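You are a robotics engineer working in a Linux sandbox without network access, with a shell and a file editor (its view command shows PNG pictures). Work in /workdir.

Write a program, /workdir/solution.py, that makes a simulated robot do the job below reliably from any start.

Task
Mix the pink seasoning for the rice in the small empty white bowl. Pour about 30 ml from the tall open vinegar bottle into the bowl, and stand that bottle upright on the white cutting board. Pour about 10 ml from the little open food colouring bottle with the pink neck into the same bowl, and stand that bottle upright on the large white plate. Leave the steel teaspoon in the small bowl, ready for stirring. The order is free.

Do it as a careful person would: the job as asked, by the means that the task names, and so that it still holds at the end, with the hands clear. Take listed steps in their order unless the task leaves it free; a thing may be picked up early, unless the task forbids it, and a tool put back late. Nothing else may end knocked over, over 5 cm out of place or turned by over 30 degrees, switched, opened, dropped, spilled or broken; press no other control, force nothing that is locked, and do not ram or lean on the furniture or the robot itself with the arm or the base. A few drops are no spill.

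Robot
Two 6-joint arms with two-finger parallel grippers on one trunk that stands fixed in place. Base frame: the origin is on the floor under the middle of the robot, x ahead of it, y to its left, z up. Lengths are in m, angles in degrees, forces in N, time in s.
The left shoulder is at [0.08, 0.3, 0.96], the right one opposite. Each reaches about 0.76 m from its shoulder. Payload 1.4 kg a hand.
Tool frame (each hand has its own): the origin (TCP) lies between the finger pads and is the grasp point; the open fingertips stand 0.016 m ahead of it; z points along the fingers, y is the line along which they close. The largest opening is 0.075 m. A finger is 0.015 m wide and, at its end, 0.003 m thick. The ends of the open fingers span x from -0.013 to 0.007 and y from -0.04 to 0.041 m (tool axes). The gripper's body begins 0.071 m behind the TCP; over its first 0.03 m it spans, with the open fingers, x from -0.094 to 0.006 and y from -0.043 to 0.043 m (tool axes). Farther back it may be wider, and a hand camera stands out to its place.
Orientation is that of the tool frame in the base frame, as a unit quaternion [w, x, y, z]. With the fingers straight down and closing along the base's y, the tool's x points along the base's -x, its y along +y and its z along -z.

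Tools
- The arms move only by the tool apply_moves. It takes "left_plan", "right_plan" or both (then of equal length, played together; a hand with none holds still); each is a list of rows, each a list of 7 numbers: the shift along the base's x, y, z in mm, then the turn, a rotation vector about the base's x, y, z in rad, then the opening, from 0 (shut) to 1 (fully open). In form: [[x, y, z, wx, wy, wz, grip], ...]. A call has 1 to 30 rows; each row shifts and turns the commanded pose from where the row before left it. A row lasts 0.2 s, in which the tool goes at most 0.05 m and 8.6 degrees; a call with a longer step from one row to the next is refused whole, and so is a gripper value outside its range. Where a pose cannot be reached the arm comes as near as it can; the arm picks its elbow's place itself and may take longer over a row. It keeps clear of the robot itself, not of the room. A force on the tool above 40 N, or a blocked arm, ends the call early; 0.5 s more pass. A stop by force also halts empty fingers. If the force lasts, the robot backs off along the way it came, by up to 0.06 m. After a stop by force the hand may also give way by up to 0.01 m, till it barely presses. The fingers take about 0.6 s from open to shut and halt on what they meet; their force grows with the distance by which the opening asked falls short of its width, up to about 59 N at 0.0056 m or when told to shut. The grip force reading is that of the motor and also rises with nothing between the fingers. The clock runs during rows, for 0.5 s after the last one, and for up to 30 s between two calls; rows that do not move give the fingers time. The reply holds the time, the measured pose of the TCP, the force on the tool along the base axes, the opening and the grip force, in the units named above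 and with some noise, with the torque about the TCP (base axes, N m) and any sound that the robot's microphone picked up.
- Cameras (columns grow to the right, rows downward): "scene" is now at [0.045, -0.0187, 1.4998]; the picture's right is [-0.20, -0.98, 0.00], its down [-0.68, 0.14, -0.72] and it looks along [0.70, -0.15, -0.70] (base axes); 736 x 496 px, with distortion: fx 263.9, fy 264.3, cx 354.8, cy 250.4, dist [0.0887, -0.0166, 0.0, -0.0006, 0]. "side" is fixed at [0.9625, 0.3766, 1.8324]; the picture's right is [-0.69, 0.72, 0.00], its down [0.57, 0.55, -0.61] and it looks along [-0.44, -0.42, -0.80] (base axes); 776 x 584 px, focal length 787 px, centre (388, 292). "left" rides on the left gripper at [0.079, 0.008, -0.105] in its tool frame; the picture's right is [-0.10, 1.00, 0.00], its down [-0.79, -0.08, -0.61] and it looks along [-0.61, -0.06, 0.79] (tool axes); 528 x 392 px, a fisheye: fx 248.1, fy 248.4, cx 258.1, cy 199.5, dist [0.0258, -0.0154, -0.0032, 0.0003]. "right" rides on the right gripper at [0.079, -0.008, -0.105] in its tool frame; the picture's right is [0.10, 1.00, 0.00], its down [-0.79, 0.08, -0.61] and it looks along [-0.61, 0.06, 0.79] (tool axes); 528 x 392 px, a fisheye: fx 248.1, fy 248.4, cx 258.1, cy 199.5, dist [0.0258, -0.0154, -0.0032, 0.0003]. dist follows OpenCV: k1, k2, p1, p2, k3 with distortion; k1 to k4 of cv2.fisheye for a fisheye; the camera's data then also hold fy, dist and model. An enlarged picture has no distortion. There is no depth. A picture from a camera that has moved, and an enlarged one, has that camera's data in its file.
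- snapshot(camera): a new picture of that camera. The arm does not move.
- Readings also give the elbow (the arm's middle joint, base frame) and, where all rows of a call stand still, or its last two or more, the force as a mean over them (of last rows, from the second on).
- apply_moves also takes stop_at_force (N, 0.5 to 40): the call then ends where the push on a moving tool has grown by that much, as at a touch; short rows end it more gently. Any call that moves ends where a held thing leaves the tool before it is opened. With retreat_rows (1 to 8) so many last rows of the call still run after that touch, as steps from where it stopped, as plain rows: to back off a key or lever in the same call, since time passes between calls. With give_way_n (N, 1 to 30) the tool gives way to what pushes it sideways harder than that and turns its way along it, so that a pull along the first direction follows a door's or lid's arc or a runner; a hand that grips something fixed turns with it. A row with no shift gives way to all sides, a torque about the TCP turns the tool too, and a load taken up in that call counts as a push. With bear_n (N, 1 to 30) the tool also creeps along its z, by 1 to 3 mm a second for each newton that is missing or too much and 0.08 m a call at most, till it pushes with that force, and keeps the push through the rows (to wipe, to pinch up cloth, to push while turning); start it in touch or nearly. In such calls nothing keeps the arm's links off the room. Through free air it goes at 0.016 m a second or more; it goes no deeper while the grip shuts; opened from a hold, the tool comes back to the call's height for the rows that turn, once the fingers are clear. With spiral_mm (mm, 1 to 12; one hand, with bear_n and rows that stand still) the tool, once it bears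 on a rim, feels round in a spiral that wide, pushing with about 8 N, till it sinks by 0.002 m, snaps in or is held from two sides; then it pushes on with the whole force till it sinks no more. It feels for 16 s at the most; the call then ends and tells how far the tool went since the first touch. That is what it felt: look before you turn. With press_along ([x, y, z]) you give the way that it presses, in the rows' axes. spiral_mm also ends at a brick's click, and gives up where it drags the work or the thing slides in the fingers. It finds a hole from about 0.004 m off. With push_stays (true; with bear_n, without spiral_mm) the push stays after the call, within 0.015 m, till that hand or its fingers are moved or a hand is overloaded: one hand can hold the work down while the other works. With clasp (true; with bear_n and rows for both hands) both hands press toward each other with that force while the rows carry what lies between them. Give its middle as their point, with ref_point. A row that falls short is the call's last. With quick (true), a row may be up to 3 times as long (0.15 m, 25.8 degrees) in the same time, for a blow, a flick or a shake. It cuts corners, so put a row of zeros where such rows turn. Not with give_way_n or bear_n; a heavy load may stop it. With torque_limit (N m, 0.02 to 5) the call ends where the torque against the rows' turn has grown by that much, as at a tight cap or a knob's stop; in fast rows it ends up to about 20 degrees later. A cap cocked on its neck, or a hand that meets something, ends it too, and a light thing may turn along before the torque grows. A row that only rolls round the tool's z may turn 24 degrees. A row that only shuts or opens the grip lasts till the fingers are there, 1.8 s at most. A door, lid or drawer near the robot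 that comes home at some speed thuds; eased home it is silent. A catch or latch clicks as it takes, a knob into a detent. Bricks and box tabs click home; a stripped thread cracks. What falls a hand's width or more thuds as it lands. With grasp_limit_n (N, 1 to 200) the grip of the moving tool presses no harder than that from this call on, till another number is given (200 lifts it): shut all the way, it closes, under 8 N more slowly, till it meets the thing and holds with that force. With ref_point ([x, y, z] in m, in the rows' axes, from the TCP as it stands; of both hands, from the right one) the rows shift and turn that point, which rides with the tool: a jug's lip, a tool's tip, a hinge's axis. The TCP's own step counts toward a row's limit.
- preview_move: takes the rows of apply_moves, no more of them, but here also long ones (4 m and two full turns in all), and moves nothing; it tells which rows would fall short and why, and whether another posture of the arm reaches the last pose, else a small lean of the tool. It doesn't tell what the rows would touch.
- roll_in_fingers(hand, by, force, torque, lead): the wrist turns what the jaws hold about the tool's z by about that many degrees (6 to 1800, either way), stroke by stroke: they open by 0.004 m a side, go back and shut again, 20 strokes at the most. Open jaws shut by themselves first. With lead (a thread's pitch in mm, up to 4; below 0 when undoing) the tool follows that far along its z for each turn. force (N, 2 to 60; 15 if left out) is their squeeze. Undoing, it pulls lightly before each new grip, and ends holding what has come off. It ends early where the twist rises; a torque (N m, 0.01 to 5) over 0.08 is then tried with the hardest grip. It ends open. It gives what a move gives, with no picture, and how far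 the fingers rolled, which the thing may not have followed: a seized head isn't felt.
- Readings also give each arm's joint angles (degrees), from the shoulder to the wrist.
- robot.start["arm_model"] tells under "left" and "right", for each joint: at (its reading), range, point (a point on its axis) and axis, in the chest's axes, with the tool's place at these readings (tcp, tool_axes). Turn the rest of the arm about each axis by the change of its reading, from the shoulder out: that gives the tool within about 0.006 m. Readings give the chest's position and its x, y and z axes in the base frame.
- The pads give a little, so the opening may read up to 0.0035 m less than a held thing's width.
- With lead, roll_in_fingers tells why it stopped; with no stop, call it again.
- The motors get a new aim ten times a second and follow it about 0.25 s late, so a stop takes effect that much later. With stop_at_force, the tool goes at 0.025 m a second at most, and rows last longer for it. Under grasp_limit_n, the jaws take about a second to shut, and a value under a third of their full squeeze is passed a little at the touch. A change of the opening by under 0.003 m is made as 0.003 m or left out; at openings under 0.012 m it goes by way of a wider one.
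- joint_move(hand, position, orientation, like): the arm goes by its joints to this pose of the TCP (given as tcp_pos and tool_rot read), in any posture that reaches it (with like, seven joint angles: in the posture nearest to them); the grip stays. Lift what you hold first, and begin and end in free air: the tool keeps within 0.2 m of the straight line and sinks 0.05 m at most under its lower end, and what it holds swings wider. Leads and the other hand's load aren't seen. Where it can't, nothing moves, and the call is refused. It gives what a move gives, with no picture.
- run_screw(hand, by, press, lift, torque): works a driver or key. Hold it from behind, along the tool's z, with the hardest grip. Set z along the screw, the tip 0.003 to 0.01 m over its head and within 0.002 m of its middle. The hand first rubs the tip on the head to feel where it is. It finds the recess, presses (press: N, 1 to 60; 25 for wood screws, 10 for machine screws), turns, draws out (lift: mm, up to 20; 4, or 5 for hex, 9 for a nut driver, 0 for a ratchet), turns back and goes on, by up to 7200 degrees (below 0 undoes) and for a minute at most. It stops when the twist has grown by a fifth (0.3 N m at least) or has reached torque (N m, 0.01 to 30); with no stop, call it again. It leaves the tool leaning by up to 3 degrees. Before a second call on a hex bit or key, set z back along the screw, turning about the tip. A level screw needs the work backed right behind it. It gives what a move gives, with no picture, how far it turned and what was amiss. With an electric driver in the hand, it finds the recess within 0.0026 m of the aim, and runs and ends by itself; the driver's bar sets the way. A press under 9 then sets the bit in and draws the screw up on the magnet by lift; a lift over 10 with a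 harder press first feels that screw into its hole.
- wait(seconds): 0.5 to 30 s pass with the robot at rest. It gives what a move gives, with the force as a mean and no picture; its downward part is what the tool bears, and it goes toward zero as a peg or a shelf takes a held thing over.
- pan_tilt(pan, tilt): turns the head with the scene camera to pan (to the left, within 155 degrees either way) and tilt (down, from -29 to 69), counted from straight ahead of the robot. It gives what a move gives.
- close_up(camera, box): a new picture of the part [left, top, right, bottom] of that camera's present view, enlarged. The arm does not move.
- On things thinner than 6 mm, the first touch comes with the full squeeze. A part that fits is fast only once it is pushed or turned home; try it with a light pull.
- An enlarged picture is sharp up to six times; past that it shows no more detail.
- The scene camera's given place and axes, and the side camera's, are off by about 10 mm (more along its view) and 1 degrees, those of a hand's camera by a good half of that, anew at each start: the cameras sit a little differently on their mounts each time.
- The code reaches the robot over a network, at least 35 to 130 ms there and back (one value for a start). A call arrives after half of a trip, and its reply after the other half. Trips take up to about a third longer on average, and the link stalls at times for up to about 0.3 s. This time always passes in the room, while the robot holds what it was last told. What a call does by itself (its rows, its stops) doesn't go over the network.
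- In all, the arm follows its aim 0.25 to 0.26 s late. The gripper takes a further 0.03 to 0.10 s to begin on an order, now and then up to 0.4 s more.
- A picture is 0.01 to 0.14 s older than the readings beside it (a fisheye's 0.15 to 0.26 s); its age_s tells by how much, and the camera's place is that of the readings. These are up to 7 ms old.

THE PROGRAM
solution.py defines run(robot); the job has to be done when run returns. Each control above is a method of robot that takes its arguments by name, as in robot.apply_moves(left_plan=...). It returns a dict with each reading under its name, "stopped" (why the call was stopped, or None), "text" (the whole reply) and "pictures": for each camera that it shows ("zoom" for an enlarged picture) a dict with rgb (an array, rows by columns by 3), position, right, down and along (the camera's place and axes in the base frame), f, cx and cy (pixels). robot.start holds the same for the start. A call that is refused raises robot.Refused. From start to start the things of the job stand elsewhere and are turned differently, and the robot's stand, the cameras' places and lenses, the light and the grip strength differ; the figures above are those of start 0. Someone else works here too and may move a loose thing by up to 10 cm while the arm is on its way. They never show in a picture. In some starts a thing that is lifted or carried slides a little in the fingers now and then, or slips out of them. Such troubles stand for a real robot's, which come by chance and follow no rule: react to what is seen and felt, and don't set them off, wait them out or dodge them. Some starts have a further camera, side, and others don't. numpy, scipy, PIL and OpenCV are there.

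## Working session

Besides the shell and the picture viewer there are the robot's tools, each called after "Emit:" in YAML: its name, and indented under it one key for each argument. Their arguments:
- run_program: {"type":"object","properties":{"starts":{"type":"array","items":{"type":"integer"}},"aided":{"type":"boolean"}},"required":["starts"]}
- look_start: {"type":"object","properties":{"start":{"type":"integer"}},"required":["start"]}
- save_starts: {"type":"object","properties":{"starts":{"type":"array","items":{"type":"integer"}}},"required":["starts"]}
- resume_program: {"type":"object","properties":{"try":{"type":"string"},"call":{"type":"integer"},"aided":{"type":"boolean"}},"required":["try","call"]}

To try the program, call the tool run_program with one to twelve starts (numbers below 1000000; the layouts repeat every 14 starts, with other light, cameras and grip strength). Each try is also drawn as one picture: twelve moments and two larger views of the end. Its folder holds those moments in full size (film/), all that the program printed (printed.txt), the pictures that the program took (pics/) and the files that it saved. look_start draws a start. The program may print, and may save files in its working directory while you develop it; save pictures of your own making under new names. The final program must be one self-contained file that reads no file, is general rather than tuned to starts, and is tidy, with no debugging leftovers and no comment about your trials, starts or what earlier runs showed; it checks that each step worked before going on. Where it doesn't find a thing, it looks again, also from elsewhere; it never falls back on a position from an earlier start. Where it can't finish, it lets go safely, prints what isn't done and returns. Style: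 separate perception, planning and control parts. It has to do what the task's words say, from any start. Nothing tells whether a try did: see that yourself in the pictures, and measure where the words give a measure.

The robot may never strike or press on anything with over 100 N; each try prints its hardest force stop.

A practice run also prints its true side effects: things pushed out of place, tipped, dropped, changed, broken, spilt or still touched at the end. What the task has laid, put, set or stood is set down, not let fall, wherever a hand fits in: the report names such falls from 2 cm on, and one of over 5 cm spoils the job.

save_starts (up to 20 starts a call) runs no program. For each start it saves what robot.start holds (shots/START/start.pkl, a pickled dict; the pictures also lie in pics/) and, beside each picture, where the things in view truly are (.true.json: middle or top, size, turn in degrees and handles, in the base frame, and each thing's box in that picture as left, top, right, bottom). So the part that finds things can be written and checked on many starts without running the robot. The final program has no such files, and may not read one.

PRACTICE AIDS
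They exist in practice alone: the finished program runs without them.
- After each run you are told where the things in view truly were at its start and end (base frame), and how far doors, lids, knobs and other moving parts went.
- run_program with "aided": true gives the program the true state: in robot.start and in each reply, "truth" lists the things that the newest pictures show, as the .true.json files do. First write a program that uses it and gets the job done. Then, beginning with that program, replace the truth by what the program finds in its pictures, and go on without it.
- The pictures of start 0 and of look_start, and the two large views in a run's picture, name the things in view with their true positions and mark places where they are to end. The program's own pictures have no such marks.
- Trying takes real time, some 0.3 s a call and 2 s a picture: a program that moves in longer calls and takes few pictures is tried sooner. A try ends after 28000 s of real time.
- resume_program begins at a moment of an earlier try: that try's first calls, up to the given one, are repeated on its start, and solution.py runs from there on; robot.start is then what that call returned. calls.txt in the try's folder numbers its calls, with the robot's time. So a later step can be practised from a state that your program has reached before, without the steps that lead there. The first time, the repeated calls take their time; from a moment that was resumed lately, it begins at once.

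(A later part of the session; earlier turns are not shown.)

```bash
cd /workdir/dev; cat parts/00_head.py parts/30_planning.py
```

```text
"""Mix the pink rice seasoning: dose two bottles into the bowl, put them away, add the spoon.

Parts: the things, geometry, perception, planning, control and the job itself.
Lengths are in m, angles in degrees, volumes in ml. Poses are 4x4 matrices, and most functions
take whole stacks of them.
"""
from dataclasses import dataclass, replace
from typing import Callable

import cv2
import numpy as np
from numpy.linalg import inv, norm
from scipy.ndimage import gaussian_filter1d, map_coordinates
from scipy.spatial.transform import Rotation


class Setback(Exception):
    """A step did not work; the job looks again and repeats it."""


class GiveUp(Exception):
    """The job cannot be finished."""


# ======================================================================================
# The things
# ======================================================================================

COUNTER = 0.900
BOARD_SIZE, BOARD_TOP = np.array([0.264, 0.380]), 0.011
PLATE_RADIUS, PLATE_RIM, PLATE_FLAT, PLATE_TOP = 0.100, 0.019, 0.058, 0.006
BOWL_RADIUS, BOWL_RIM, BOWL_FLOOR = 0.0583, 0.059, 0.008
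BOWL_INSIDE = np.array([(0.0, 0.0074), (0.016, 0.0075), (0.024, 0.0092), (0.0293, 0.0118), (0.034, 0.0146),
                        (0.0375, 0.0173), (0.040, 0.0197), (0.0431, 0.0236), (0.0453, 0.0277),
                        (0.0486, 0.0345), (0.0520, 0.0470)])  # radius and height
BOWL_BENDS = ((0.0539, 0.0385, (0.28, 0.5)), (0.0422, 0.016, (0.56, 1.3)))  # outside: radius, height, slopes
BOWL_SCALE = np.array([(0.0, 0), (0.017, 0.8), (0.0206, 2.6), (0.0222, 5), (0.0258, 6.9), (0.0268, 8),
                       (0.0276, 10.7), (0.029, 14.7), (0.034, 29), (0.0371, 39.3), (0.0385, 44.4),
                       (0.041, 53.5), (0.0456, 95), (0.052, 200)])  # radius of the pool's dark part, and ml
SPOON_LENGTH = 0.140


@dataclass(frozen=True)
class Bottle:
    name: str
    radius: float
    height: float
    mouth: float          # radius of the lip
    ring: tuple           # radius and height of the coloured neck ring
    stripes: tuple        # heights of the label's two stripes
    absorbs: int          # the colour channel in which ring and stripes are dark
    weight: float         # N
    squeeze: float        # N
    grips: tuple          # TCP beyond the axis, TCP above the foot, pitch of the tool, cost
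    dose: float
    portion: float        # the most that one short pour is to give
    runs_on: float        # the part of a pour's yield that comes again at the same tilt
    per_degree: float     # what each further degree adds to it
    goal: str


COLOURING = Bottle(
    "colouring", radius=0.0153, height=0.086, mouth=0.009, ring=(0.0105, 0.0672), stripes=(0.0168, 0.0417),
    absorbs=1, weight=0.8, squeeze=40, dose=10.0, portion=4.2, runs_on=0.0, per_degree=2.0, goal="plate",
    grips=((-0.003, 0.046, 33, 0), (-0.003, 0.044, 38, 0), (-0.004, 0.051, 29, 0.3), (-0.004, 0.057, 30, 1)))
VINEGAR = Bottle(
    "vinegar", radius=0.029, height=0.198, mouth=0.013, ring=(0.0142, 0.1815), stripes=(0.0326, 0.100),
    absorbs=2, weight=4.5, squeeze=200, dose=30.0, portion=8.0, runs_on=0.57, per_degree=6.2, goal="board",
    grips=((0.005, 0.094, 16, 0), (0.005, 0.089, 23, 0), (0.001, 0.105, 8, 0.8)))

BOTTLES = {bottle.name: bottle for bottle in (COLOURING, VINEGAR)}
CAPS = {"pink cap": COLOURING, "yellow cap": VINEGAR}

# What a thing takes up, as upright rings in its own frame: x, height, ring radius, thickness.
BULK = {
    "vinegar": [(0, z, 0, t) for z, t in ((0.015, 0.032), (0.04, 0.031), (0.065, 0.031),
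                                          (0.09, 0.031), (0.115, 0.030), (0.14, 0.024),
                                          (0.165, 0.018), (0.186, 0.018))],
    "colouring": [(0, z, 0, t) for z, t in ((0.009, 0.018), (0.03, 0.018), (0.05, 0.017),
                                            (0.068, 0.013), (0.079, 0.011))],
    "bowl": [(0, z, r, 0.005) for r, z in ((0.056, 0.057), (0.054, 0.047), (0.051, 0.036),
                                           (0.047, 0.025), (0.040, 0.015), (0.030, 0.007))],
    "plate": [(0, 0.015, 0.096, 0.005), (0, 0.010, 0.084, 0.006), (0, 0.005, 0.071, 0.006)],
    "spoon": [(0.012, 0.002, 0, 0.012), (0.031, 0.002, 0, 0.013)]
             + [(x, 0.007, 0, 0.007) for x in (0.055, 0.075, 0.095, 0.115, 0.133)],
    "yellow cap": [(0, 0.008, 0.008, 0.010)],
    "pink cap": [(0, 0.008, 0.004, 0.010)],
}


# ======================================================================================
# Planning
# ======================================================================================

HEADINGS = np.arange(-180, 180, 7.5)
APPROACH_SLOPE = 32          # the hand comes down on a bottle this steeply
STATIONS = (0.13, 0.11, 0.06, 0.0)  # where it stops and looks on the way in
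HOVER = 0.03                 # a held bottle starts and ends its travel this high
POUR_REST, POUR_READY = 60, 70  # tilts of a bottle: drawn back, and with the lip in its place
POUR_FIRST, POUR_END = 82, 95   # tilts between which a part-filled bottle begins to run
POUR_CREEP = 0.3             # least rise of the tilt after a pour that has given nothing
EXTRA_CARRY = 2.0            # cost of standing a bottle down and taking it up once more
SPOON_HOVER = 0.06


@dataclass
class Load:
    """A thing in the hand, with its pose in the tool frame."""
    name: str
    hold: np.ndarray
    width: float
    opening: float  # how far the fingers open to take or leave it
    cost: float = 0.0
    secure: bool = True

    def tool_for(self, pose):
        return pose @ inv(self.hold)


@dataclass
class Pour:
    """A way to tip a bottle about its lip. Its fields may be arrays of candidates."""
    bottle: Bottle
    bowl: np.ndarray
    toward: float   # heading of the mouth
    twist: float    # 0 with the hand on top of the bottle
    above: float    # height of the lip over the rim
    dx: float       # the lip's offset from the middle of the bowl
    dy: float
    aside: tuple = (0, 0, 0)  # how far it draws back between pours

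    def lip(self):
        return (shift(*place(self.bowl)) @ shift(self.dx, self.dy) @ turn(Z, self.toward)
                @ shift(-0.004, 0, BOWL_RIM + self.above))

    def pose(self, angle):
        lift = self.bottle.height * np.maximum(np.cos(np.radians(angle)) - 0.17, 0)
        back = np.clip((POUR_READY - angle) / (POUR_READY - POUR_REST), 0, 1)
        return (shift(*(back * part for part in self.aside)) @ self.lip() @ shift(z=lift) @ turn(Y, angle)
                @ shift(-self.bottle.mouth, 0, -self.bottle.height) @ turn(Z, self.twist))


def bottle_loads(bottle):
    return [Load(bottle.name, inv(shift(beyond, 0, height) @ turn(Y, pitch) @ LEVEL_TOOL),
                 2 * bottle.radius, min(2 * bottle.radius + 0.028, OPENING), cost)
            for beyond, height, pitch, cost in bottle.grips]


def centred(hold, bottle):
    """The pose that a bottle takes when the fingers shut on it."""
    middle = hold @ shift(z=bottle.stripes[1])
    axis = middle[:3, 2]
    return stepped(middle, [0, -middle[1, 3], 0], np.cross(axis, axis * [1, 0, 1])) @ shift(z=-bottle.stripes[1])


def slip_between(a, b):
    """How far a thing has slid (m) and turned (degrees) in the fingers from one hold to another."""
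    return norm(place(inv(a)) - place(inv(b))), tilt(inv(a) @ b)


def is_secure(hold, bottle):
    """Tells whether the fingers are well round the bottle, neither at its edge nor too deep."""
    beyond, _, height = place(inv(hold))
    pitch = tilt(hold) - 90
    return (-0.014 < beyond < 0.017 and abs(height - bottle.grips[0][1]) < 0.016 + 0.05 * bottle.height
            and abs(pitch - bottle.grips[0][2]) < 20)


def stand_off(stand, distance):
    """The frame of a standing bottle, drawn back along the way that the hand comes in."""
    slope = np.radians(APPROACH_SLOPE)
    return stand @ shift(-np.cos(slope) * distance, 0, np.sin(slope) * distance)


def park_pose(hand):
    outward = turn(Z, 60 if hand == "left" else -60)
    return shift(*SHOULDER[hand]) @ outward @ shift(0.38, 0, 0.22) @ turn(Y, 12) @ LEVEL_TOOL


def cheapest(cost):
    index = np.unravel_index(np.argmin(cost), cost.shape)
    return cost[index], index


@dataclass
class Planner:
    """Chooses poses and routes for one hand among the things."""
    hand: str
    as_read: Callable  # from the hand's true poses to those that its joints have to take
    things: dict
    eye: np.ndarray    # where the scene camera is

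    def without(self, *names):
        return replace(self, things={name: pose for name, pose in self.things.items() if name not in names})

    # ---- costs ----

    def arm_balls(self, joints, opening):
        parts = (FOREARM_BALLS, WRIST_BALLS, hand_balls(opening))
        centres = [carry(pose, balls[:, :3]) for pose, balls in zip(links(self.hand, joints), parts)]
        return np.concatenate(centres, -2), np.concatenate(parts)[:, 3]

    def gap_to_things(self, centres, radii):
        x, y, z = np.moveaxis(centres.astype(np.float32), -1, 0)
        gap = np.full(x.shape, np.inf, np.float32)
        for name in self.things.keys() & BULK.keys():
            for along, height, ring, thickness in BULK[name]:
                cx, cy, cz = place(self.things[name] @ shift(along, 0, height)).tolist()
                out = np.sqrt((x - cx) ** 2 + (y - cy) ** 2) - ring
                np.minimum(gap, np.sqrt(out ** 2 + (z - cz) ** 2) - thickness, out=gap)
        return (gap - radii).min(-1)

    def gap_to_counter(self, centres, radii):
        ground = COUNTER + BOARD_TOP * on_board(self.things["board"], centres, -0.01)
        return (centres[..., 2] - ground - radii).min(-1)

    @staticmethod
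    def load_balls(load, tools):
        balls = np.array([(x, 0, z, thickness) for x, z, _, thickness in BULK[load.name]])
        return carry(tools @ load.hold, balls[:, :3]), balls[:, 3]

    @staticmethod
    def tightness(gap, scale, least=0.0):
        return np.where(gap > least, 3 * np.exp(-np.maximum(gap, 0) / scale), np.inf)

    def cost(self, tools, opening, load=None, low_tips=False):
        """Cost of ways (..., step, 4, 4): it grows near obstacles and joint limits."""
        joints, room = joints_for(self.hand, tools)
        room_as_read = joints_for(self.hand, self.as_read(tools))[1].min(-1)
        cost = self.tightness(room.min(-1), 7, least=2)
        cost[...] = (cost + 3 * np.exp(-np.maximum(room_as_read, -20) / 7)) / 2
        able = np.isfinite(cost)
        if able.any():
            centres, radii = self.arm_balls(joints[able], opening)
            gap = self.gap_to_things(centres, radii)
            if load:
                gap = np.minimum(gap, self.gap_to_things(*self.load_balls(load, tools[able])))
            solid = radii > (0.0085 if low_tips else 0)
            under = self.gap_to_counter(centres[..., solid, :], radii[solid])
            cost[able] += (self.tightness(gap.min(-1), 0.012, least=0.002)
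                           + self.tightness(under.min(-1), 0.006))
        return cost

    # ---- bottles ----

    def stands(self, load, spots):
        """Poses (spot, heading) in which the hand takes or leaves a bottle, and their costs."""
        stands = shift(*np.transpose(spots))[:, None] @ turn(Z, HEADINGS)
        free = self.without(load.name)
        way_in = stand_off(stands[..., None, :, :], np.array([0, 0.03, 0.06, 0.095, STATIONS[0]]))
        way_up = shift(z=HOVER) @ stands[..., None, :, :]
        cost = free.cost(load.tool_for(np.concatenate([way_in, way_up], -3)), load.opening)
        aslant = (HEADINGS - heading(spots - SHOULDER[self.hand])[:, None] + 180) % 360 - 180
        return stands, cost + 0.3 * (aslant / 60) ** 2

    def pick(self, load):
        stands, cost = self.stands(load, place(self.things[load.name])[None])
        cost, index = cheapest(cost)
        return cost + load.cost, stands[index]

    def goal_spots(self, bottle):
        """Spots on the bottle's board or plate, and what each costs for being off the middle."""
        if bottle.goal == "board":
            x, y = grid(np.arange(-0.09, 0.091, 0.01), np.arange(-0.14, 0.141, 0.02))
            to_edge, top = (BOARD_SIZE / 2 - np.abs(np.c_[x, y])).min(-1), BOARD_TOP
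        else:
            x, y = grid(*[np.arange(-0.032, 0.033, 0.008)] * 2)
            to_edge, top = PLATE_FLAT - np.hypot(x, y), PLATE_TOP
        spots = carry(self.things[bottle.goal], np.stack([x, y, top + 0 * x], -1))
        cost = 3 * self.tightness(to_edge - bottle.radius, 0.012, least=0.01) + (np.hypot(x, y) / 0.12) ** 2
        return spots[np.isfinite(cost)], cost[np.isfinite(cost)]

    def put(self, bottle, load):
        spots, edge = self.goal_spots(bottle)
        stands, cost = self.stands(load, spots)
        crowd = self.without(bottle.name, bottle.goal).gap_to_things(spots[:, None], bottle.radius)
        cost, index = cheapest(cost + (edge + self.tightness(crowd, 0.012, least=0.015))[:, None])
        return cost, stands[index]

    def put_for(self, other, bottle, load):
        """A free spot on the counter from which the other planner's hand can take the bottle up."""
        x, y = grid(np.arange(0.43, 0.65, 0.03), np.arange(-0.2, 0.3, 0.03))
        spots = np.stack([x, y, COUNTER + 0 * x], -1)
        gap = self.without(bottle.name).gap_to_things(spots[:, None] + [0, 0, 0.01], bottle.radius)
        free = (gap > 0.025) & ~on_board(self.things["board"], spots, -bottle.radius - 0.02)
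        for name, radius in (("plate", PLATE_RADIUS), ("bowl", BOWL_RADIUS)):
            free &= apart(shift(x, y), self.things[name]) > radius + bottle.radius + 0.025
        if not free.any():
            return np.inf, None
        stands, cost = self.stands(load, spots[free])
        onward = other.stands(bottle_loads(bottle)[0], spots[free])[1].min(-1)
        cost, index = cheapest(cost + onward[:, None])
        return cost, stands[index]

    def pour_cost(self, pour, load):
        angles = np.array([POUR_REST, 65, POUR_READY, 80, 88, POUR_END])
        return self.without(load.name).cost(load.tool_for(pour.pose(angles)), load.width, load)

    def pour(self, bottle, load):
        """A pour that keeps the hand off the bowl and the stream, and the pool in sight."""
        toward, twist, above, nearer = grid(HEADINGS, np.arange(-70, 71, 10),
                                            (0.03, 0.038, 0.046, 0.056), (0, 0.015))
        dx, dy, _ = circle(nearer, 0, heading(SHOULDER[self.hand] - place(self.things["bowl"]))).T
        choices = toward, twist, above, dx, dy
        pours = Pour(bottle, self.things["bowl"], *(values[:, None] for values in choices))
        cost = self.pour_cost(pours, load)
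        able = np.flatnonzero(np.isfinite(cost))
        cost[able] += self.tightness(self.gap_to_stream(bottle, load, twist[able]), 0.004, least=0.006)
        cost[able] += self.pool_hidden(load.tool_for(pours.pose(POUR_REST)[able, 0]), load) ** 2
        cost += 40 * (above - 0.03) + 50 * nearer + (twist / 70) ** 4
        cost, index = cheapest(cost)
        pour = Pour(bottle, self.things["bowl"], *(values[index] for values in choices))
        return cost, replace(pour, aside=self.drawn_back(pour, load))

    @staticmethod
    def gap_to_stream(bottle, load, twist):
        """How far beside the stream the edge of the lower finger passes the bottle's mouth."""
        edge = carry(inv(load.hold), FINGER_EDGE)
        beyond_axis = np.interp(bottle.height, edge[:, 2], edge[:, 0])
        angle = np.radians(np.abs(twist))
        return bottle.radius * np.cos(angle) - beyond_axis * np.sin(angle)

    def drawn_back(self, pour, load):
        """How far the bottle draws back between pours, to leave the pool in full view."""
        asides = np.array(grid(*[np.arange(-0.06, 0.061, 0.015)] * 2, (0, 0.02, 0.04)))
        pours = replace(pour, aside=asides[..., None])
        cost = self.pour_cost(pours, load) + 200 * (asides ** 2).sum(0)
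        cost += 6 * self.pool_hidden(load.tool_for(pours.pose(POUR_REST)[:, 0]), load)
        return asides[:, np.argmin(cost)]

    def pool_hidden(self, tools, load):
        """The part of the pool's edge that arm and bottle hide from the scene camera."""
        arm = self.arm_balls(joints_for(self.hand, tools)[0], load.width)
        held = self.load_balls(load, tools)
        centres, radii = np.concatenate([arm[0], held[0]], -2), np.concatenate([arm[1], held[1]])
        bowl = place(self.things["bowl"])
        sights = bowl + circle(0.038, 0.017, heading(bowl - self.eye) + np.arange(-110, 111, 10)) - self.eye
        offsets = centres - self.eye
        along = offsets @ (sights / norm(sights, axis=-1, keepdims=True)).T
        aside = (offsets ** 2).sum(-1, keepdims=True) - along ** 2
        return (aside < (radii[:, None] + 0.004) ** 2).any(-2).mean(-1)

    # ---- spoon ----

    def lay(self, load):
        """The spoon's pose in the bowl: scoop on the floor, handle just over the rim."""
        toward, slope, roll = grid(HEADINGS, (41, 46, 52, 58), np.arange(-45, 46, 15))
        poses = (shift(*place(self.things["bowl"])) @ turn(Z, toward) @ shift(-0.014, 0, BOWL_FLOOR + 0.004)
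                 @ turn(Y, -slope) @ turn(X, roll) @ shift(z=-0.008))
        tools = load.tool_for(shift(z=np.array([0, 0.03, SPOON_HOVER])) @ poses[:, None])
        cost = self.without("spoon").cost(tools, 0.02) + (slope - 40) * 0.04 + (roll / 40) ** 2
        cost, index = cheapest(cost)
        return cost, poses[index]

    def take_spoon(self):
        """A grip on the handle, fingertips on the counter, with which the spoon can be laid."""
        options = []
        for along, toward, pitch in zip(*grid((0.072, 0.095, 0.112), (0, 180), np.arange(46, 111, 8))):
            lean = np.arange(-30, 31, 6)
            grips = (shift(along) @ turn(X, lean) @ turn(Z, toward) @ turn(Y, pitch) @ LEVEL_TOOL
                     @ shift(z=-0.016))
            tools = shift(z=np.array([0, 0.03, SPOON_HOVER])) @ (self.things["spoon"] @ grips)[:, None]
            for opening, narrow in ((0.036, 0), (0.024, 1.5)):
                cost, index = cheapest(self.without("spoon").cost(tools, opening, low_tips=True) + (lean / 12) ** 2)
                cost += narrow + ((pitch - 80) / 50) ** 2 + ((along - 0.095) / 0.018) ** 2
                options.append((cost, Load("spoon", inv(grips[index]), 0.008, opening)))
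        best = np.inf, None
        for cost, load in sorted(options, key=lambda option: option[0]):
            if cost < best[0]:
                best = min(best, (cost + self.lay(load)[0], load), key=lambda option: option[0])
        return best

    def spoon_lookouts(self, load, camera):
        """Poses near the grip, in the spoon's frame, from which the hand's camera sees the whole spoon.

        The shiny handle may look like the counter from one of them, and stand out from the next.
        """
        along, up = np.arange(-0.06, 0.061, 0.01), np.array([[0.085], [0.11], [SPOON_HOVER], [0.135]])
        poses = load.tool_for(shift(along, 0, up))
        ends = carry(inv(poses), place(shift(np.array([-0.02, SPOON_LENGTH + 0.02]))))
        cut_off = ~camera.shows(camera.pixels(ends)).all(-1)
        cost = self.without("spoon").cost((self.things["spoon"] @ poses)[:, :, None], load.opening, low_tips=True)
        cost += 6 * cut_off + 300 * along ** 2
        return [poses[k, cost[k].argmin()] for k in range(len(up)) if np.isfinite(cost[k].min())]

    def lookouts(self):
        """Poses from which the hand's camera looks down on the counter, the easiest first."""
        x, y = grid((0.46, 0.58), np.arange(-0.3, 0.31, 0.15))
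        toward, pitch, height = grid(HEADINGS, (75, 90), (0.12, 0.17))
        tools = (shift(x, y, COUNTER)[:, None] @ turn(Z, toward) @ shift(0.03, 0, height)
                 @ turn(Y, pitch) @ LEVEL_TOOL)
        cost = self.cost(tools[:, :, None], OPENING)
        return [tools[k, cost[k].argmin()] for k in np.argsort(cost.min(1)) if cost[k].min() < 2]

    # ---- travel ----

    def route(self, start, goal, opening, load=None):
        """Joint angles from start to goal, by way of poses above, nearer the shoulder or beside them."""
        for asides in (((0,), (0,)), ((0,), (-0.1, 0.1)), ((-0.1, 0.1), (0,)), ((-0.1, 0.1), (-0.1, 0.1))):
            cost, corners = self.best_route((start, goal), asides, opening, load)
            if np.isfinite(cost):
                return corners
        raise Setback(f"no free way for the {self.hand} arm")

    def best_route(self, poses, asides, opening, load):
        ends, vias = [], []
        for end, aside in zip(poses, asides):
            back, aside, up = grid((0, 0.08, 0.16), aside, (0, 0.04, 0.08, 0.13, 0.19))
            detours = carry(turn(Z, heading(place(end) - SHOULDER[self.hand])), place(shift(-back, aside, up)))
            joints, room = joints_for(self.hand, np.concatenate([[end], shift(*detours.T) @ end]))
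            ends.append(joints[0])
            vias.append(joints[room > min(room[0], 3) - 1e-6])
        first, second = grid(range(len(vias[0])), range(len(vias[1])))
        corners = np.stack(np.broadcast_arrays(ends[0], vias[0][first], vias[1][second], ends[1]), 1)
        legs = [corners[:, [k]] + (corners[:, [k + 1]] - corners[:, [k]]) * np.linspace(0, 1, count)[:, None]
                for k, count in enumerate((6, 24, 6))]
        joints = np.concatenate(legs, 1)
        free = self.without(load.name) if load else self
        centres, radii = free.arm_balls(joints, opening)
        tools = links(self.hand, joints)[2]
        gap = np.minimum(free.gap_to_things(centres, radii), free.gap_to_counter(centres, radii))
        cost = np.abs(np.diff(corners, axis=1)).max(-1).sum(-1) / 100
        if load:
            held = self.load_balls(load, tools)
            gap = np.minimum(gap, np.minimum(free.gap_to_things(*held), free.gap_to_counter(*held)))
            cost += np.maximum(tilt(tools @ load.hold).max(-1) - POUR_REST - 5, 0) * 0.3 * (load.name in BOTTLES)
        least = min(gap[0, 0], gap[0, -1], 0.008) - 0.004
        cost += 3 * self.tightness(gap.min(-1), 0.015, least) + 6 * np.exp(-np.maximum(gap, 0) / 0.02).mean(-1)
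        cost, index = cheapest(cost)
        return cost, corners[index]


@dataclass
class Errand:
    """One grip on a bottle: which hand takes it, how, and whether that hand is to pour."""
    cost: float
    hand: str
    load: Load
    stand: np.ndarray
    pours: bool


def plan_errand(planners, bottle, to_pour):
    """The next grip on a bottle. Where one hand cannot do all, it passes the bottle on."""
    options = []
    for hand, planner in planners.items():
        for load in bottle_loads(bottle):
            rest = min(planner.put(bottle, load)[0], 2 * EXTRA_CARRY if to_pour else np.inf)
            rest += planner.pour(bottle, load)[0] if to_pour else 0
            options.append((hand, load, *planner.pick(load), rest))
    errands = []
    for hand, load, cost, stand, rest in options:
        passed_on = 2 * EXTRA_CARRY + min(option[-1] for option in options if option[0] != hand)
        errands.append(Errand(cost + min(rest, passed_on), hand, load, stand, to_pour and rest <= passed_on))
    return min(errands, key=lambda errand: errand.cost)


class Dosing:
    """Keeps count of what a bottle has given, and chooses the tilt of each short pour."""

    def __init__(self, bottle):
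        self.bottle, self.before, self.poured = bottle, None, 0.0
        self.was_on_target = False
        self.closed = False  # once it is, what the bowl gains is not from this bottle
        self.angles = dict.fromkeys(HANDS, POUR_FIRST)  # the hands do not feel a tilt alike

    @property
    def on_target(self):
        return self.poured > 0.91 * self.bottle.dose

    @property
    def near_enough(self):
        """Too little is missing to take the bottle up again. A full dose stands unless clearly disproved."""
        return self.poured > (0.76 if self.was_on_target else 0.87) * self.bottle.dose

    def note(self, volume):
        """Takes in the bowl's content, and gives how much it has gained."""
        self.before = volume if self.before is None else self.before
        gain, self.poured = volume - self.before - self.poured, volume - self.before
        self.was_on_target |= self.on_target
        return max(gain, 0)

    def portion_of(self, missing):
        """Equal portions leave no small rest, which would hang at the lip."""
        return missing / max(np.ceil(missing / self.bottle.portion), 1)

    def advance(self, hand, gain):
        """Sets the next tilt from what the last pour has yielded.

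        What has failed to run may all come at once, so the tilt then grows by less.
        """
        bottle, missing = self.bottle, self.bottle.dose - self.poured
        if gain > 0.45 * self.portion_of(missing + gain):
            self.angles[hand] += (self.portion_of(missing) - bottle.runs_on * gain) / bottle.per_degree
        else:
            self.angles[hand] += max(0.3 * missing / bottle.per_degree, POUR_CREEP)

    def back_off(self, hand, degrees):
        """The tilt is no longer sure by this much."""
        self.angles[hand] = max(self.angles[hand] - degrees, POUR_FIRST)
```

```bash
cd /workdir/dev; cat parts/40_control.py; ls ../runs/039_start223; tail -60 ../runs/039_start223/dbg.txt; cat ../runs/039_start223/printed.txt | tail
```

```text
# ======================================================================================
# Control
# ======================================================================================

ROW_TIME, ROW_SHIFT, ROW_TURN, MOST_ROWS = 0.2, 0.047, np.radians(8.0), 30
JOINT_STIFFNESS = np.array([80, 80, 80, 12, 12, 12])  # N m / rad
BRISK, STEADY, GENTLE = (0.20, 36), (0.13, 24), (0.05, 10)  # m/s and degrees/s


class Link:
    """The robot's controls, and its latest readings."""

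    def __init__(self, robot):
        self.robot, self.readings = robot, dict(robot.start)

    def call(self, name, **arguments):
        try:
            reply = getattr(self.robot, name)(**arguments)
        except self.robot.Refused as refusal:
            raise Setback(f"{name} was refused: {refusal}") from refusal
        self.readings.update(reply)
        return reply

    def wait(self, seconds):
        self.call("wait", seconds=seconds)

    def snapshot(self, camera):
        return self.call("snapshot", camera=camera)["pictures"][camera]

    def close_up(self, camera, box):
        return self.call("close_up", camera=camera, box=box)["pictures"]["zoom"]


def paced(way, pace):
    """One pose for each row along way(t), t from 0 to 1, starting and ending softly."""
    t = np.linspace(0, 1, 61)
    poses = way(t)
    steps = [step_between(a, b) for a, b in zip(poses, poses[1:])]
    seconds = np.cumsum([0] + [max(norm(move) / pace[0], np.degrees(norm(spin)) / pace[1], 1e-6)
                               for move, spin in steps])
    ramp = min(0.6, seconds[-1])
    rows = int(np.ceil((seconds[-1] + ramp) / ROW_TIME))
    middle = (np.arange(rows) + 0.5) / rows * (seconds[-1] + ramp)
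    done = np.cumsum(np.minimum(np.minimum(middle, middle[::-1]) / ramp, 1))
    return way(np.interp(done / done[-1] * seconds[-1], seconds, t))


def straight(start, goal):
    move, spin = step_between(start, goal)
    return lambda t: np.array([stepped(start, move * part, spin * part) for part in t])


class Arm:
    """Moves one hand. It makes up for the sag of the soft joints and for a skewed wrist reading."""

    def __init__(self, link, hand):
        self.link, self.hand = link, hand
        self.skew, self.rise = np.eye(4), 0.0  # how the hand is truly turned and raised from its reading
        self.bias = np.zeros((2, 3))           # shift and turn that make up for friction
        self.aim = self.command = self.reading()
        self.grip = min(self.width() / OPENING, 1.0)
        self.load, self.weight = None, 0.0

    def reading(self):
        w, x, y, z = self.link.readings[f"{self.hand}_tool_rot"]
        pose = shift(*self.link.readings[f"{self.hand}_tcp_pos"])
        pose[:3, :3] = Rotation.from_quat([x, y, z, w]).as_matrix()
        return pose

    def pose(self):
        return shift(z=self.rise) @ self.reading() @ self.skew

    def width(self):
        return self.link.readings[f"{self.hand}_width"]

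    def holds(self):
        """Tells whether the load is still between the fingers, and forgets it if not."""
        if self.load and self.width() < (0.0008 if self.load.name == "spoon" else 0.7 * self.load.width):
            self.load, self.weight = None, 0.0
        return self.load is not None

    def learn(self, point, height, up=None):
        """Takes in the true height of a point, and which way is truly up; both in the tool frame."""
        before = self.pose()
        if up is not None:
            self.skew = self.skew @ stepped(np.eye(4), np.zeros(3), np.cross(up, before[2, :3]))
        self.rise += height - place(self.pose() @ shift(*point))[2]
        self.aim = self.aim @ inv(before) @ self.pose()

    def as_read(self, poses):
        """What the readings tell when the hand is truly at these poses."""
        return shift(z=-self.rise) @ poses @ inv(self.skew)

    def commands(self, poses, weights):
        """What to ask of the arm so that it comes to these poses under the load's weight."""
        poses = np.array([stepped(pose, *self.bias) for pose in self.as_read(poses)])
        joints = joints_for(self.hand, poses)[0]
        moved = links(self.hand, joints[:, None] + 0.01 * np.eye(7, 6))[2]
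        levers = (moved[:, :6, 2, 3] - moved[:, 6:, 2, 3]) / np.radians(0.01)
        sag = np.degrees(levers * weights[:, None] / JOINT_STIFFNESS)
        return within_reach(self.hand, links(self.hand, joints + sag)[2])

    def send(self, poses, weight, **options):
        """Plays the poses, one a row, while the weight borne changes to the one given. Tells what stopped it."""
        rows = []
        for command in self.commands(poses, np.linspace(self.weight, weight, len(poses) + 1)[1:]):
            move, spin = step_between(self.command, command)
            parts = int(max(norm(move) / ROW_SHIFT, norm(spin) / ROW_TURN)) + 1
            rows += [[*(move * 1000 / parts).tolist(), *(spin / parts).tolist(), self.grip]] * parts
            self.command = command
        self.aim, self.weight = poses[-1], weight
        for first in range(0, len(rows), MOST_ROWS):
            plan = {f"{self.hand}_plan": rows[first:first + MOST_ROWS]}
            stopped = self.link.call("apply_moves", **plan, **options)["stopped"]
            if stopped:
                self.command = self.reading()
                return stopped
        return None

    def follow(self, poses, weight=None, **options):
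        """Goes through the poses, and breaks off the step if the hand does not arrive."""
        stopped = self.send(poses, self.weight if weight is None else weight, **options)
        if stopped:
            self.recover()
            raise Setback(f"the {self.hand} arm has {stopped}")
        move, spin = step_between(self.aim, self.pose())
        if norm(move) > 0.04 or norm(spin) > np.radians(12):
            self.go_on_from_here()
            raise Setback(f"the {self.hand} arm did not reach its aim")

    def recover(self):
        """After a stop it is unknown how much of a load the arm bears, until it has lifted it clear."""
        self.bias = np.zeros((2, 3))
        if self.holds() and self.weight:
            self.send(paced(straight(self.pose(), shift(z=0.015) @ self.pose()), GENTLE), self.weight)
        self.go_on_from_here()

    def go_on_from_here(self):
        self.aim, self.bias = self.pose(), np.zeros((2, 3))
        self.command = self.commands(self.aim[None], np.array([self.weight]))[0]

    def move(self, goal, pace=STEADY, **options):
        self.follow(paced(straight(self.aim, goal), pace), **options)

    def travel(self, corners, pace):
        def way(t):
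            joints = [np.interp(t, np.linspace(0, 1, len(corners)), column) for column in corners.T]
            return links(self.hand, np.stack(joints, -1))[2]
        self.follow(paced(way, pace))

    def settle(self):
        """Takes out what friction leaves between the hand and its aim. For free air only."""
        for _ in range(2):
            move, spin = step_between(self.aim, self.pose())
            if norm(move) < 0.003 and norm(spin) < np.radians(1):
                return
            self.bias -= 0.85 * np.array([move, spin])
            self.follow(np.array([self.aim] * 2))

    def trim(self):
        """Makes up in the moves to come for how far friction has left the hand beside its aim."""
        move = place(self.pose()) - place(self.aim)
        if norm(move) > 0.003:
            self.bias[0] -= 0.85 * move

    def set_fingers(self, width, **options):
        self.grip = float(np.clip(width / OPENING, 0, 1))
        self.follow(np.array([self.aim] * 2), **options)

    def bear(self, weight):
        self.follow(np.array([self.aim] * 4), weight=weight)

    def unload(self):
        """After a touch: stops pressing, and lets the ground bear what is held."""
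        pressed = self.pose()[2, 3] - self.aim[2, 3]
        self.move(shift(z=pressed - 0.004) @ self.aim, (0.015, 10), weight=0.0)

    def lower_to_touch(self, goal):
        """Sinks to the goal and on, until something holds the hand up. Tells whether it did."""
        self.move(shift(z=-0.004) @ goal, GENTLE)
        for _ in range(8):
            if self.pose()[2, 3] - self.aim[2, 3] > 0.011:
                return True
            self.follow(np.array([shift(z=-0.002) @ self.aim, shift(z=-0.004) @ self.aim]))
        return False


calls.txt
dbg.txt
film
film.png
lev.pkl
log.pkl
pics
printed.txt
solution.py
639 [427 p201] refit_outline bowl 0.98 [-0.  0.  0.] [ 0. -0. -0.]
639 [427 p201] pool_volume 33.86003191248062
639 [427 p201] plan_errand left 2.80 True [0.005 0.    0.094]
649 [433 p202] find_bottle vin False 0.00 [-16. -44. -18.] [ 2.1 -0.7 -0. ] ([8.196, -29.511, -59.902], 7)
649 [434 p203] find_bottle vin False 0.00 [-24. -39. -16.] [ 3.5 -1.1 -0. ] ([8.196, -29.511, -59.902], 7)
652 PRINT Trying again: the left hand's camera does not find the vinegar bottle
656 [439 p205] find_spoon 0.65 [ 0.402 -0.093  0.9  ] -90 ([0.392, -0.083, 0.907], 0)
656 [439 p205] update unseen ['vinegar', 'pink cap'] boa[0.78  0.023] pla[0.502 0.259] bow[ 0.539 -0.09 ] vin[0.478 0.304] col[0.501 0.253] pin[0.605 0.371] yel[ 0.509 -0.357] spo[ 0.402 -0.023]
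662 [443 p208] update unseen ['vinegar'] vin[0.478 0.304]
664 [447 p211] update unseen ['vinegar'] vin[0.478 0.304]
666 [451 p214] update unseen ['vinegar'] vin[0.478 0.304]
667 [455 p217] update unseen ['vinegar'] vin[0.478 0.304]
671 [457 p218] update unseen ['vinegar'] vin[0.478 0.304]
675 PRINT Trying again: not found: vinegar
675 [460 p220] find_spoon 0.65 [ 0.404 -0.091  0.9  ] -90 ([0.392, -0.083, 0.907], 0)
675 [460 p220] update unseen ['vinegar', 'pink cap'] boa[0.78  0.023] pla[0.502 0.259] bow[ 0.539 -0.09 ] vin[0.478 0.304] col[0.501 0.253] pin[0.605 0.371] yel[ 0.509 -0.357] spo[ 0.404 -0.021]
682 [464 p223] update unseen ['vinegar'] vin[0.478 0.304]
683 [468 p226] update unseen ['vinegar'] vin[0.478 0.304]
685 [472 p229] update unseen ['vinegar'] vin[0.478 0.304]
687 [476 p232] update unseen ['vinegar'] vin[0.478 0.304]
691 [478 p233] update unseen ['vinegar'] vin[0.478 0.304]
695 PRINT Trying again: not found: vinegar
695 [481 p235] find_spoon 0.63 [ 0.402 -0.093  0.9  ] -90 ([0.392, -0.083, 0.907], 0)
695 [481 p235] update unseen ['vinegar', 'pink cap'] boa[0.78  0.023] pla[0.502 0.259] bow[ 0.539 -0.09 ] vin[0.478 0.304] col[0.501 0.253] pin[0.605 0.371] yel[ 0.509 -0.357] spo[ 0.402 -0.023]
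702 [485 p238] update unseen ['vinegar'] vin[0.478 0.304]
703 [489 p241] update unseen ['vinegar'] vin[0.478 0.304]
705 [493 p244] update unseen ['vinegar'] vin[0.478 0.304]
707 [497 p247] update unseen ['vinegar'] vin[0.478 0.304]
711 [499 p248] update unseen ['vinegar'] vin[0.478 0.304]
715 PRINT Trying again: not found: vinegar
715 [502 p250] find_spoon 0.65 [ 0.402 -0.093  0.9  ] -90 ([0.392, -0.083, 0.907], 0)
715 [502 p250] update unseen ['vinegar', 'pink cap'] boa[0.78  0.023] pla[0.502 0.259] bow[ 0.539 -0.09 ] vin[0.478 0.304] col[0.501 0.253] pin[0.605 0.371] yel[ 0.509 -0.357] spo[ 0.402 -0.023]
722 [506 p253] update unseen ['vinegar'] vin[0.478 0.304]
724 [510 p256] update unseen ['vinegar'] vin[0.478 0.304]
725 [514 p259] update unseen ['vinegar'] vin[0.478 0.304]
727 [518 p262] update unseen ['vinegar'] vin[0.478 0.304]
731 [520 p263] update unseen ['vinegar'] vin[0.478 0.304]
735 PRINT Trying again: not found: vinegar
735 [523 p265] find_spoon 0.65 [ 0.402 -0.093  0.9  ] -90 ([0.392, -0.083, 0.907], 0)
735 [523 p265] update unseen ['vinegar', 'pink cap'] boa[0.78  0.023] pla[0.502 0.259] bow[ 0.539 -0.09 ] vin[0.478 0.304] col[0.501 0.253] pin[0.605 0.371] yel[ 0.509 -0.357] spo[ 0.402 -0.023]
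742 [527 p268] update unseen ['vinegar'] vin[0.478 0.304]
744 [531 p271] update unseen ['vinegar'] vin[0.478 0.304]
746 [535 p274] update unseen ['vinegar'] vin[0.478 0.304]
747 [539 p277] update unseen ['vinegar'] vin[0.478 0.304]
752 [541 p278] update unseen ['vinegar'] vin[0.478 0.304]
756 PRINT Trying again: not found: vinegar
756 [544 p280] find_spoon 0.64 [ 0.402 -0.093  0.9  ] -90 ([0.392, -0.083, 0.907], 0)
756 [544 p280] update unseen ['vinegar', 'pink cap'] boa[0.78  0.023] pla[0.502 0.259] bow[ 0.539 -0.09 ] vin[0.478 0.304] col[0.501 0.253] pin[0.605 0.371] yel[ 0.509 -0.357] spo[ 0.402 -0.023]
762 [548 p283] update unseen ['vinegar'] vin[0.478 0.304]
764 [552 p286] update unseen ['vinegar'] vin[0.478 0.304]
766 [556 p289] update unseen ['vinegar'] vin[0.478 0.304]
768 [560 p292] update unseen ['vinegar'] vin[0.478 0.304]
772 [562 p293] update unseen ['vinegar'] vin[0.478 0.304]
776 PRINT Trying again: not found: vinegar
776 PRINT Giving up: GiveUp('serve did not work')
776 PRINT Done: 10.0 of 10 ml colouring poured
776 PRINT Done: colouring bottle on the plate
776 PRINT NOT done: 23.7 of 30 ml vinegar poured
776 PRINT NOT done: vinegar bottle on the board
776 PRINT NOT done: spoon in the bowl
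Trying again: not found: vinegar
Trying again: not found: vinegar
Trying again: not found: vinegar
Trying again: not found: vinegar
Giving up: GiveUp('serve did not work')
NOT done: 23.7 of 30 ml vinegar poured
NOT done: vinegar bottle on the board
NOT done: spoon in the bowl
col . . . . . . . . . . 89.5:3.9 91.2:3.3 91.2:7.9 92.5:10.7 = 10.0
vin 80.1:0.7 81.5:0.7 82.0:0.6 83.2:0.7 84.8:0.7 85.8:0.7 86.9:0.7 . . . . 89.7:11.4 90.0:11.4 89.9:23.9 = 23.7
```

View /workdir/runs/039_start223/film.png

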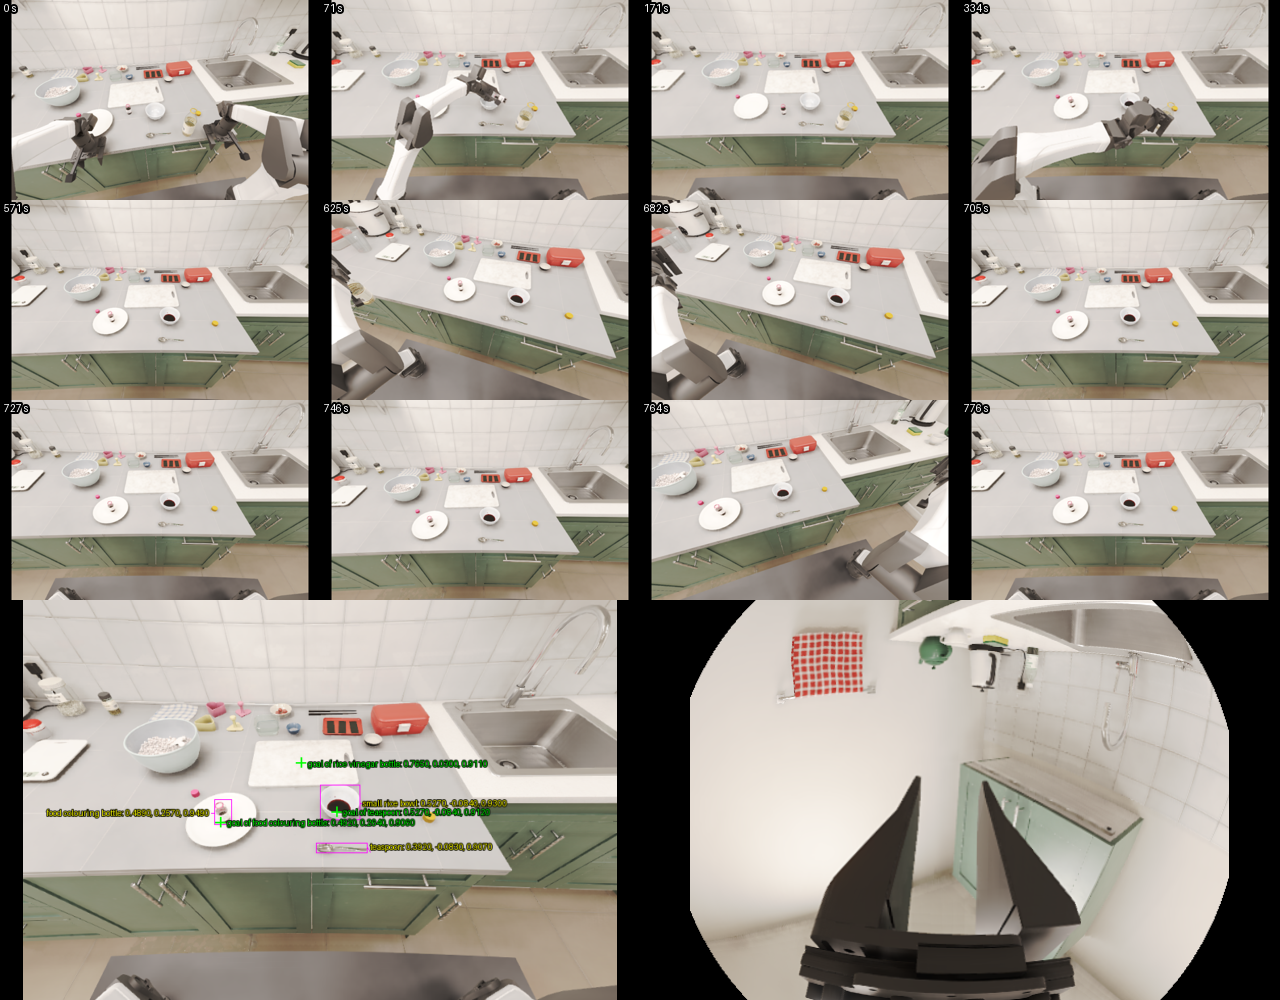

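```bash
cd /workdir/dev; awk '$1>=470 && $1<=660' ../runs/039_start223/dbg.txt | cut -c1-230
```

```text
471 [297 p130] refit_outline bowl 0.89 [-0. -0.  0.] [ 0. -0. -0.]
471 [297 p130] pool_volume 21.54312953528036
471 [297 p130] advance 11.4 next 90.64
471 [298 p131] find_bottle vin True 0.88 [-0. -0.  0.] [ 0.1 -0.2 -0. ] ([0.441, -0.173, 1.078], 59)
476 [299 p131] trim tilt aim 90.64 read 89.98 err [-0. -0. -1.] F [6.3, -4.2, -2.5]
479 [301 p132] refit_outline bowl 0.85 [-0.  0.  0.] [ 0.  0. -0.]
479 [301 p132] pool_volume 21.55306197830558
479 [301 p132] advance 11.4 next 91.54
479 [302 p133] find_bottle vin True 0.88 [ 1. -1. -5.] [ 0.7 -3.1 -0. ] ([0.44, -0.176, 1.074], 58)
479 [302 p133] check_hold True secure True [0.003 0.    0.108] 35.4
485 [303 p133] trim tilt aim 90.84 read 89.92 err [-0. -0. -2.] F [1.4, -2.8, -4.5]
487 [305 p134] refit_outline bowl 0.89 [0. 0. 0.] [ 0. -0.  0.]
487 [305 p134] pool_volume 0.0
490 [307 p135] refit_outline bowl 0.90 [-0. -0.  1.] [ 0.  0. -0.]
490 [307 p135] pool_volume 34.04891364249205
490 [307 p135] advance 23.9 next 90.68
490 [308 p136] find_bottle vin True 0.88 [ 1.  0. -3.] [-0.  -1.4  0. ] ([0.44, -0.175, 1.075], 59)
490 [308 p136] check_hold True secure False [0.002 0.    0.111] 36.8
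496 [311 p137] find_bottle vin True 0.92 [-0.  0. -3.] [-0.  -0.8  0. ] ([0.464, 0.076, 1.031], 2)
496 [311 p137] check_hold True secure False [0.002 0.    0.115] 37.6
500 [313 p138] find_bottle vin True 0.92 [ 0. -0. -0.] [ 0.1  0.3 -0. ] ([0.463, 0.076, 1.035], 2)
500 [313 p138] check_hold False secure False [0.002 0.    0.115] 37.6
505 [317 p138] lower_to_touch True [ 6. -2. -4.]
507 [319 p139] find_bottle vin True 0.83 [-0. -0. -0.] [-0.   0.4  0. ] ([0.469, 0.073, 1.0], 2)
507 [319 p139] check_hold False secure False [0.002 0.    0.115] 37.6
509 REACH , approached as far as the arm can: row 1 (row 1: the arm can't take that pose from this posture; short by 0.0 m and 3.0 degrees) 
511 [321 p139] put w [0.0744, 0.0303]
511 [321 p139] put w [0.0744, 0.0303]
516 [324 p141] find_spoon 0.65 [ 0.402 -0.093  0.9  ] -90 ([0.392, -0.083, 0.907], 0)
516 [324 p141] update unseen [] boa[0.78  0.023] pla[0.531 0.265] bow[ 0.539 -0.09 ] vin[0.477 0.065] col[0.535 0.259] pin[0.605 0.371] yel[ 0.509 -0.357] spo[ 0.402 -0.023]
516 [327 p144] refit_outline bowl 0.98 [-10.  -0.  11.] [-0.2 -0.5  0. ]
516 [328 p145] refit_outline bowl 0.98 [ 0.  0. -0.] [-0.  0. -0.]
516 [328 p145] pool_volume 34.2337473187092
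516 [328 p145] plan_errand left 2.62 True [0.005 0.    0.094]
531 [334 p146] find_bottle vin False 1.00 [ 3.  4. -0.] [ 2.1 -0.2 -0. ] ([0.469, 0.069, 0.999], 0)
531 [334 p146] agree left [-15.  -1.   0.] rise -16 skew [0. 0. 0.] [-0.6  3.4  0.7]
533 [336 p147] find_bottle vin False 1.00 [1. 1. 1.] [ 0.2 -0.2 -0. ] ([0.469, 0.069, 0.999], 0)
533 [336 p147] agree left [-14.  -1.   0.] rise -16 skew [0. 0. 0.] [-0.5  3.6  0.5]
536 [339 p148] find_bottle vin False 1.00 [-1. -0. -1.] [-0.1 -0.  -0. ] ([0.469, 0.069, 0.999], 0)
536 [339 p148] agree left [-15.  -1.   0.] rise -15 skew [0. 0. 0.] [-0.5  3.6  0.5]
539 [341 p149] find_bottle vin False 0.88 [-0. -0. -1.] [-0.3 -0.   0. ] ([0.469, 0.069, 0.999], 0)
539 [341 p149] agree left [-15.  -1.   0.] rise -13 skew [0. 0. 0.] [-0.6  3.6  0.8]
549 [349 p150] find_bottle vin True 1.00 [-12.  -1. -54.] [0.1 2.7 0. ] ([0.47, 0.068, 0.999], 1)
552 [351 p150] lower_to_touch True [1. 0. 3.]
554 PRINT Trying again: the vinegar bottle has slipped out of the fingers
559 RESUME aim-pose [79. 15.  8.] [-1.2  3.  13.2] aimq [ 60. -24. 111.  15.   0.  -0.] [-61.3, -28.7, 0.0, 129.5, 0.8, 88.9, -12.7] w 0.0216 0.0 [0.233 0.629 1.101]
559 PRINT Trying again: the left arm did not reach its aim
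560 [356 p152] find_spoon 0.65 [ 0.402 -0.093  0.9  ] -90 ([0.392, -0.083, 0.907], 0)
560 [356 p152] update unseen ['vinegar'] boa[0.78  0.023] pla[0.531 0.265] bow[ 0.539 -0.09 ] vin[0.477 0.065] col[0.535 0.259] pin[0.605 0.371] yel[ 0.509 -0.355] spo[ 0.402 -0.023]
567 [360 p155] update unseen ['vinegar'] vin[0.477 0.065]
569 [364 p158] update unseen ['vinegar'] vin[0.477 0.065]
571 [368 p161] update unseen ['vinegar'] vin[0.477 0.065]
572 [372 p164] update unseen ['vinegar'] vin[0.477 0.065]
577 [374 p165] update unseen ['vinegar'] vin[0.477 0.065]
586 [377 p166] update unseen ['vinegar'] vin[0.477 0.065]
590 PRINT Trying again: not found: vinegar
590 [380 p168] find_spoon 0.64 [ 0.402 -0.093  0.9  ] -90 ([0.392, -0.083, 0.907], 0)
590 [380 p168] update unseen ['vinegar'] boa[0.78  0.023] pla[0.531 0.264] bow[ 0.539 -0.09 ] vin[0.477 0.065] col[0.534 0.258] pin[0.605 0.371] yel[ 0.509 -0.357] spo[ 0.402 -0.023]
596 [384 p171] update unseen ['vinegar'] vin[0.477 0.065]
598 [388 p174] update unseen ['vinegar'] vin[0.477 0.065]
600 [392 p177] update unseen ['vinegar'] vin[0.477 0.065]
602 [396 p180] update unseen ['vinegar'] vin[0.477 0.065]
606 [398 p181] update unseen ['vinegar'] vin[0.477 0.065]
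615 [401 p182] update unseen ['vinegar'] vin[0.477 0.065]
619 PRINT Trying again: not found: vinegar
619 [404 p184] find_spoon 0.65 [ 0.404 -0.093  0.9  ] -90 ([0.392, -0.083, 0.907], 0)
619 [404 p184] update unseen ['vinegar'] boa[0.78  0.023] pla[0.531 0.264] bow[ 0.539 -0.09 ] vin[0.477 0.065] col[0.534 0.258] pin[0.605 0.371] yel[ 0.507 -0.357] spo[ 0.404 -0.023]
625 [408 p187] update unseen ['vinegar'] vin[0.477 0.065]
627 [412 p190] update unseen ['vinegar'] vin[0.477 0.065]
629 [416 p193] update unseen ['vinegar'] vin[0.477 0.065]
630 [420 p196] update unseen ['vinegar'] vin[0.477 0.065]
635 [422 p197] update unseen [] vin[0.478 0.304]
639 [426 p200] refit_outline bowl 0.98 [-9.  3. 11.] [-0.4 -0.5 -0. ]
639 [427 p201] refit_outline bowl 0.98 [-0.  0.  0.] [ 0. -0. -0.]
639 [427 p201] pool_volume 33.86003191248062
639 [427 p201] plan_errand left 2.80 True [0.005 0.    0.094]
649 [433 p202] find_bottle vin False 0.00 [-16. -44. -18.] [ 2.1 -0.7 -0. ] ([8.196, -29.511, -59.902], 7)
649 [434 p203] find_bottle vin False 0.00 [-24. -39. -16.] [ 3.5 -1.1 -0. ] ([8.196, -29.511, -59.902], 7)
652 PRINT Trying again: the left hand's camera does not find the vinegar bottle
656 [439 p205] find_spoon 0.65 [ 0.402 -0.093  0.9  ] -90 ([0.392, -0.083, 0.907], 0)
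656 [439 p205] update unseen ['vinegar', 'pink cap'] boa[0.78  0.023] pla[0.502 0.259] bow[ 0.539 -0.09 ] vin[0.478 0.304] col[0.501 0.253] pin[0.605 0.371] yel[ 0.509 -0.357] spo[ 0.402 -0.023]
```

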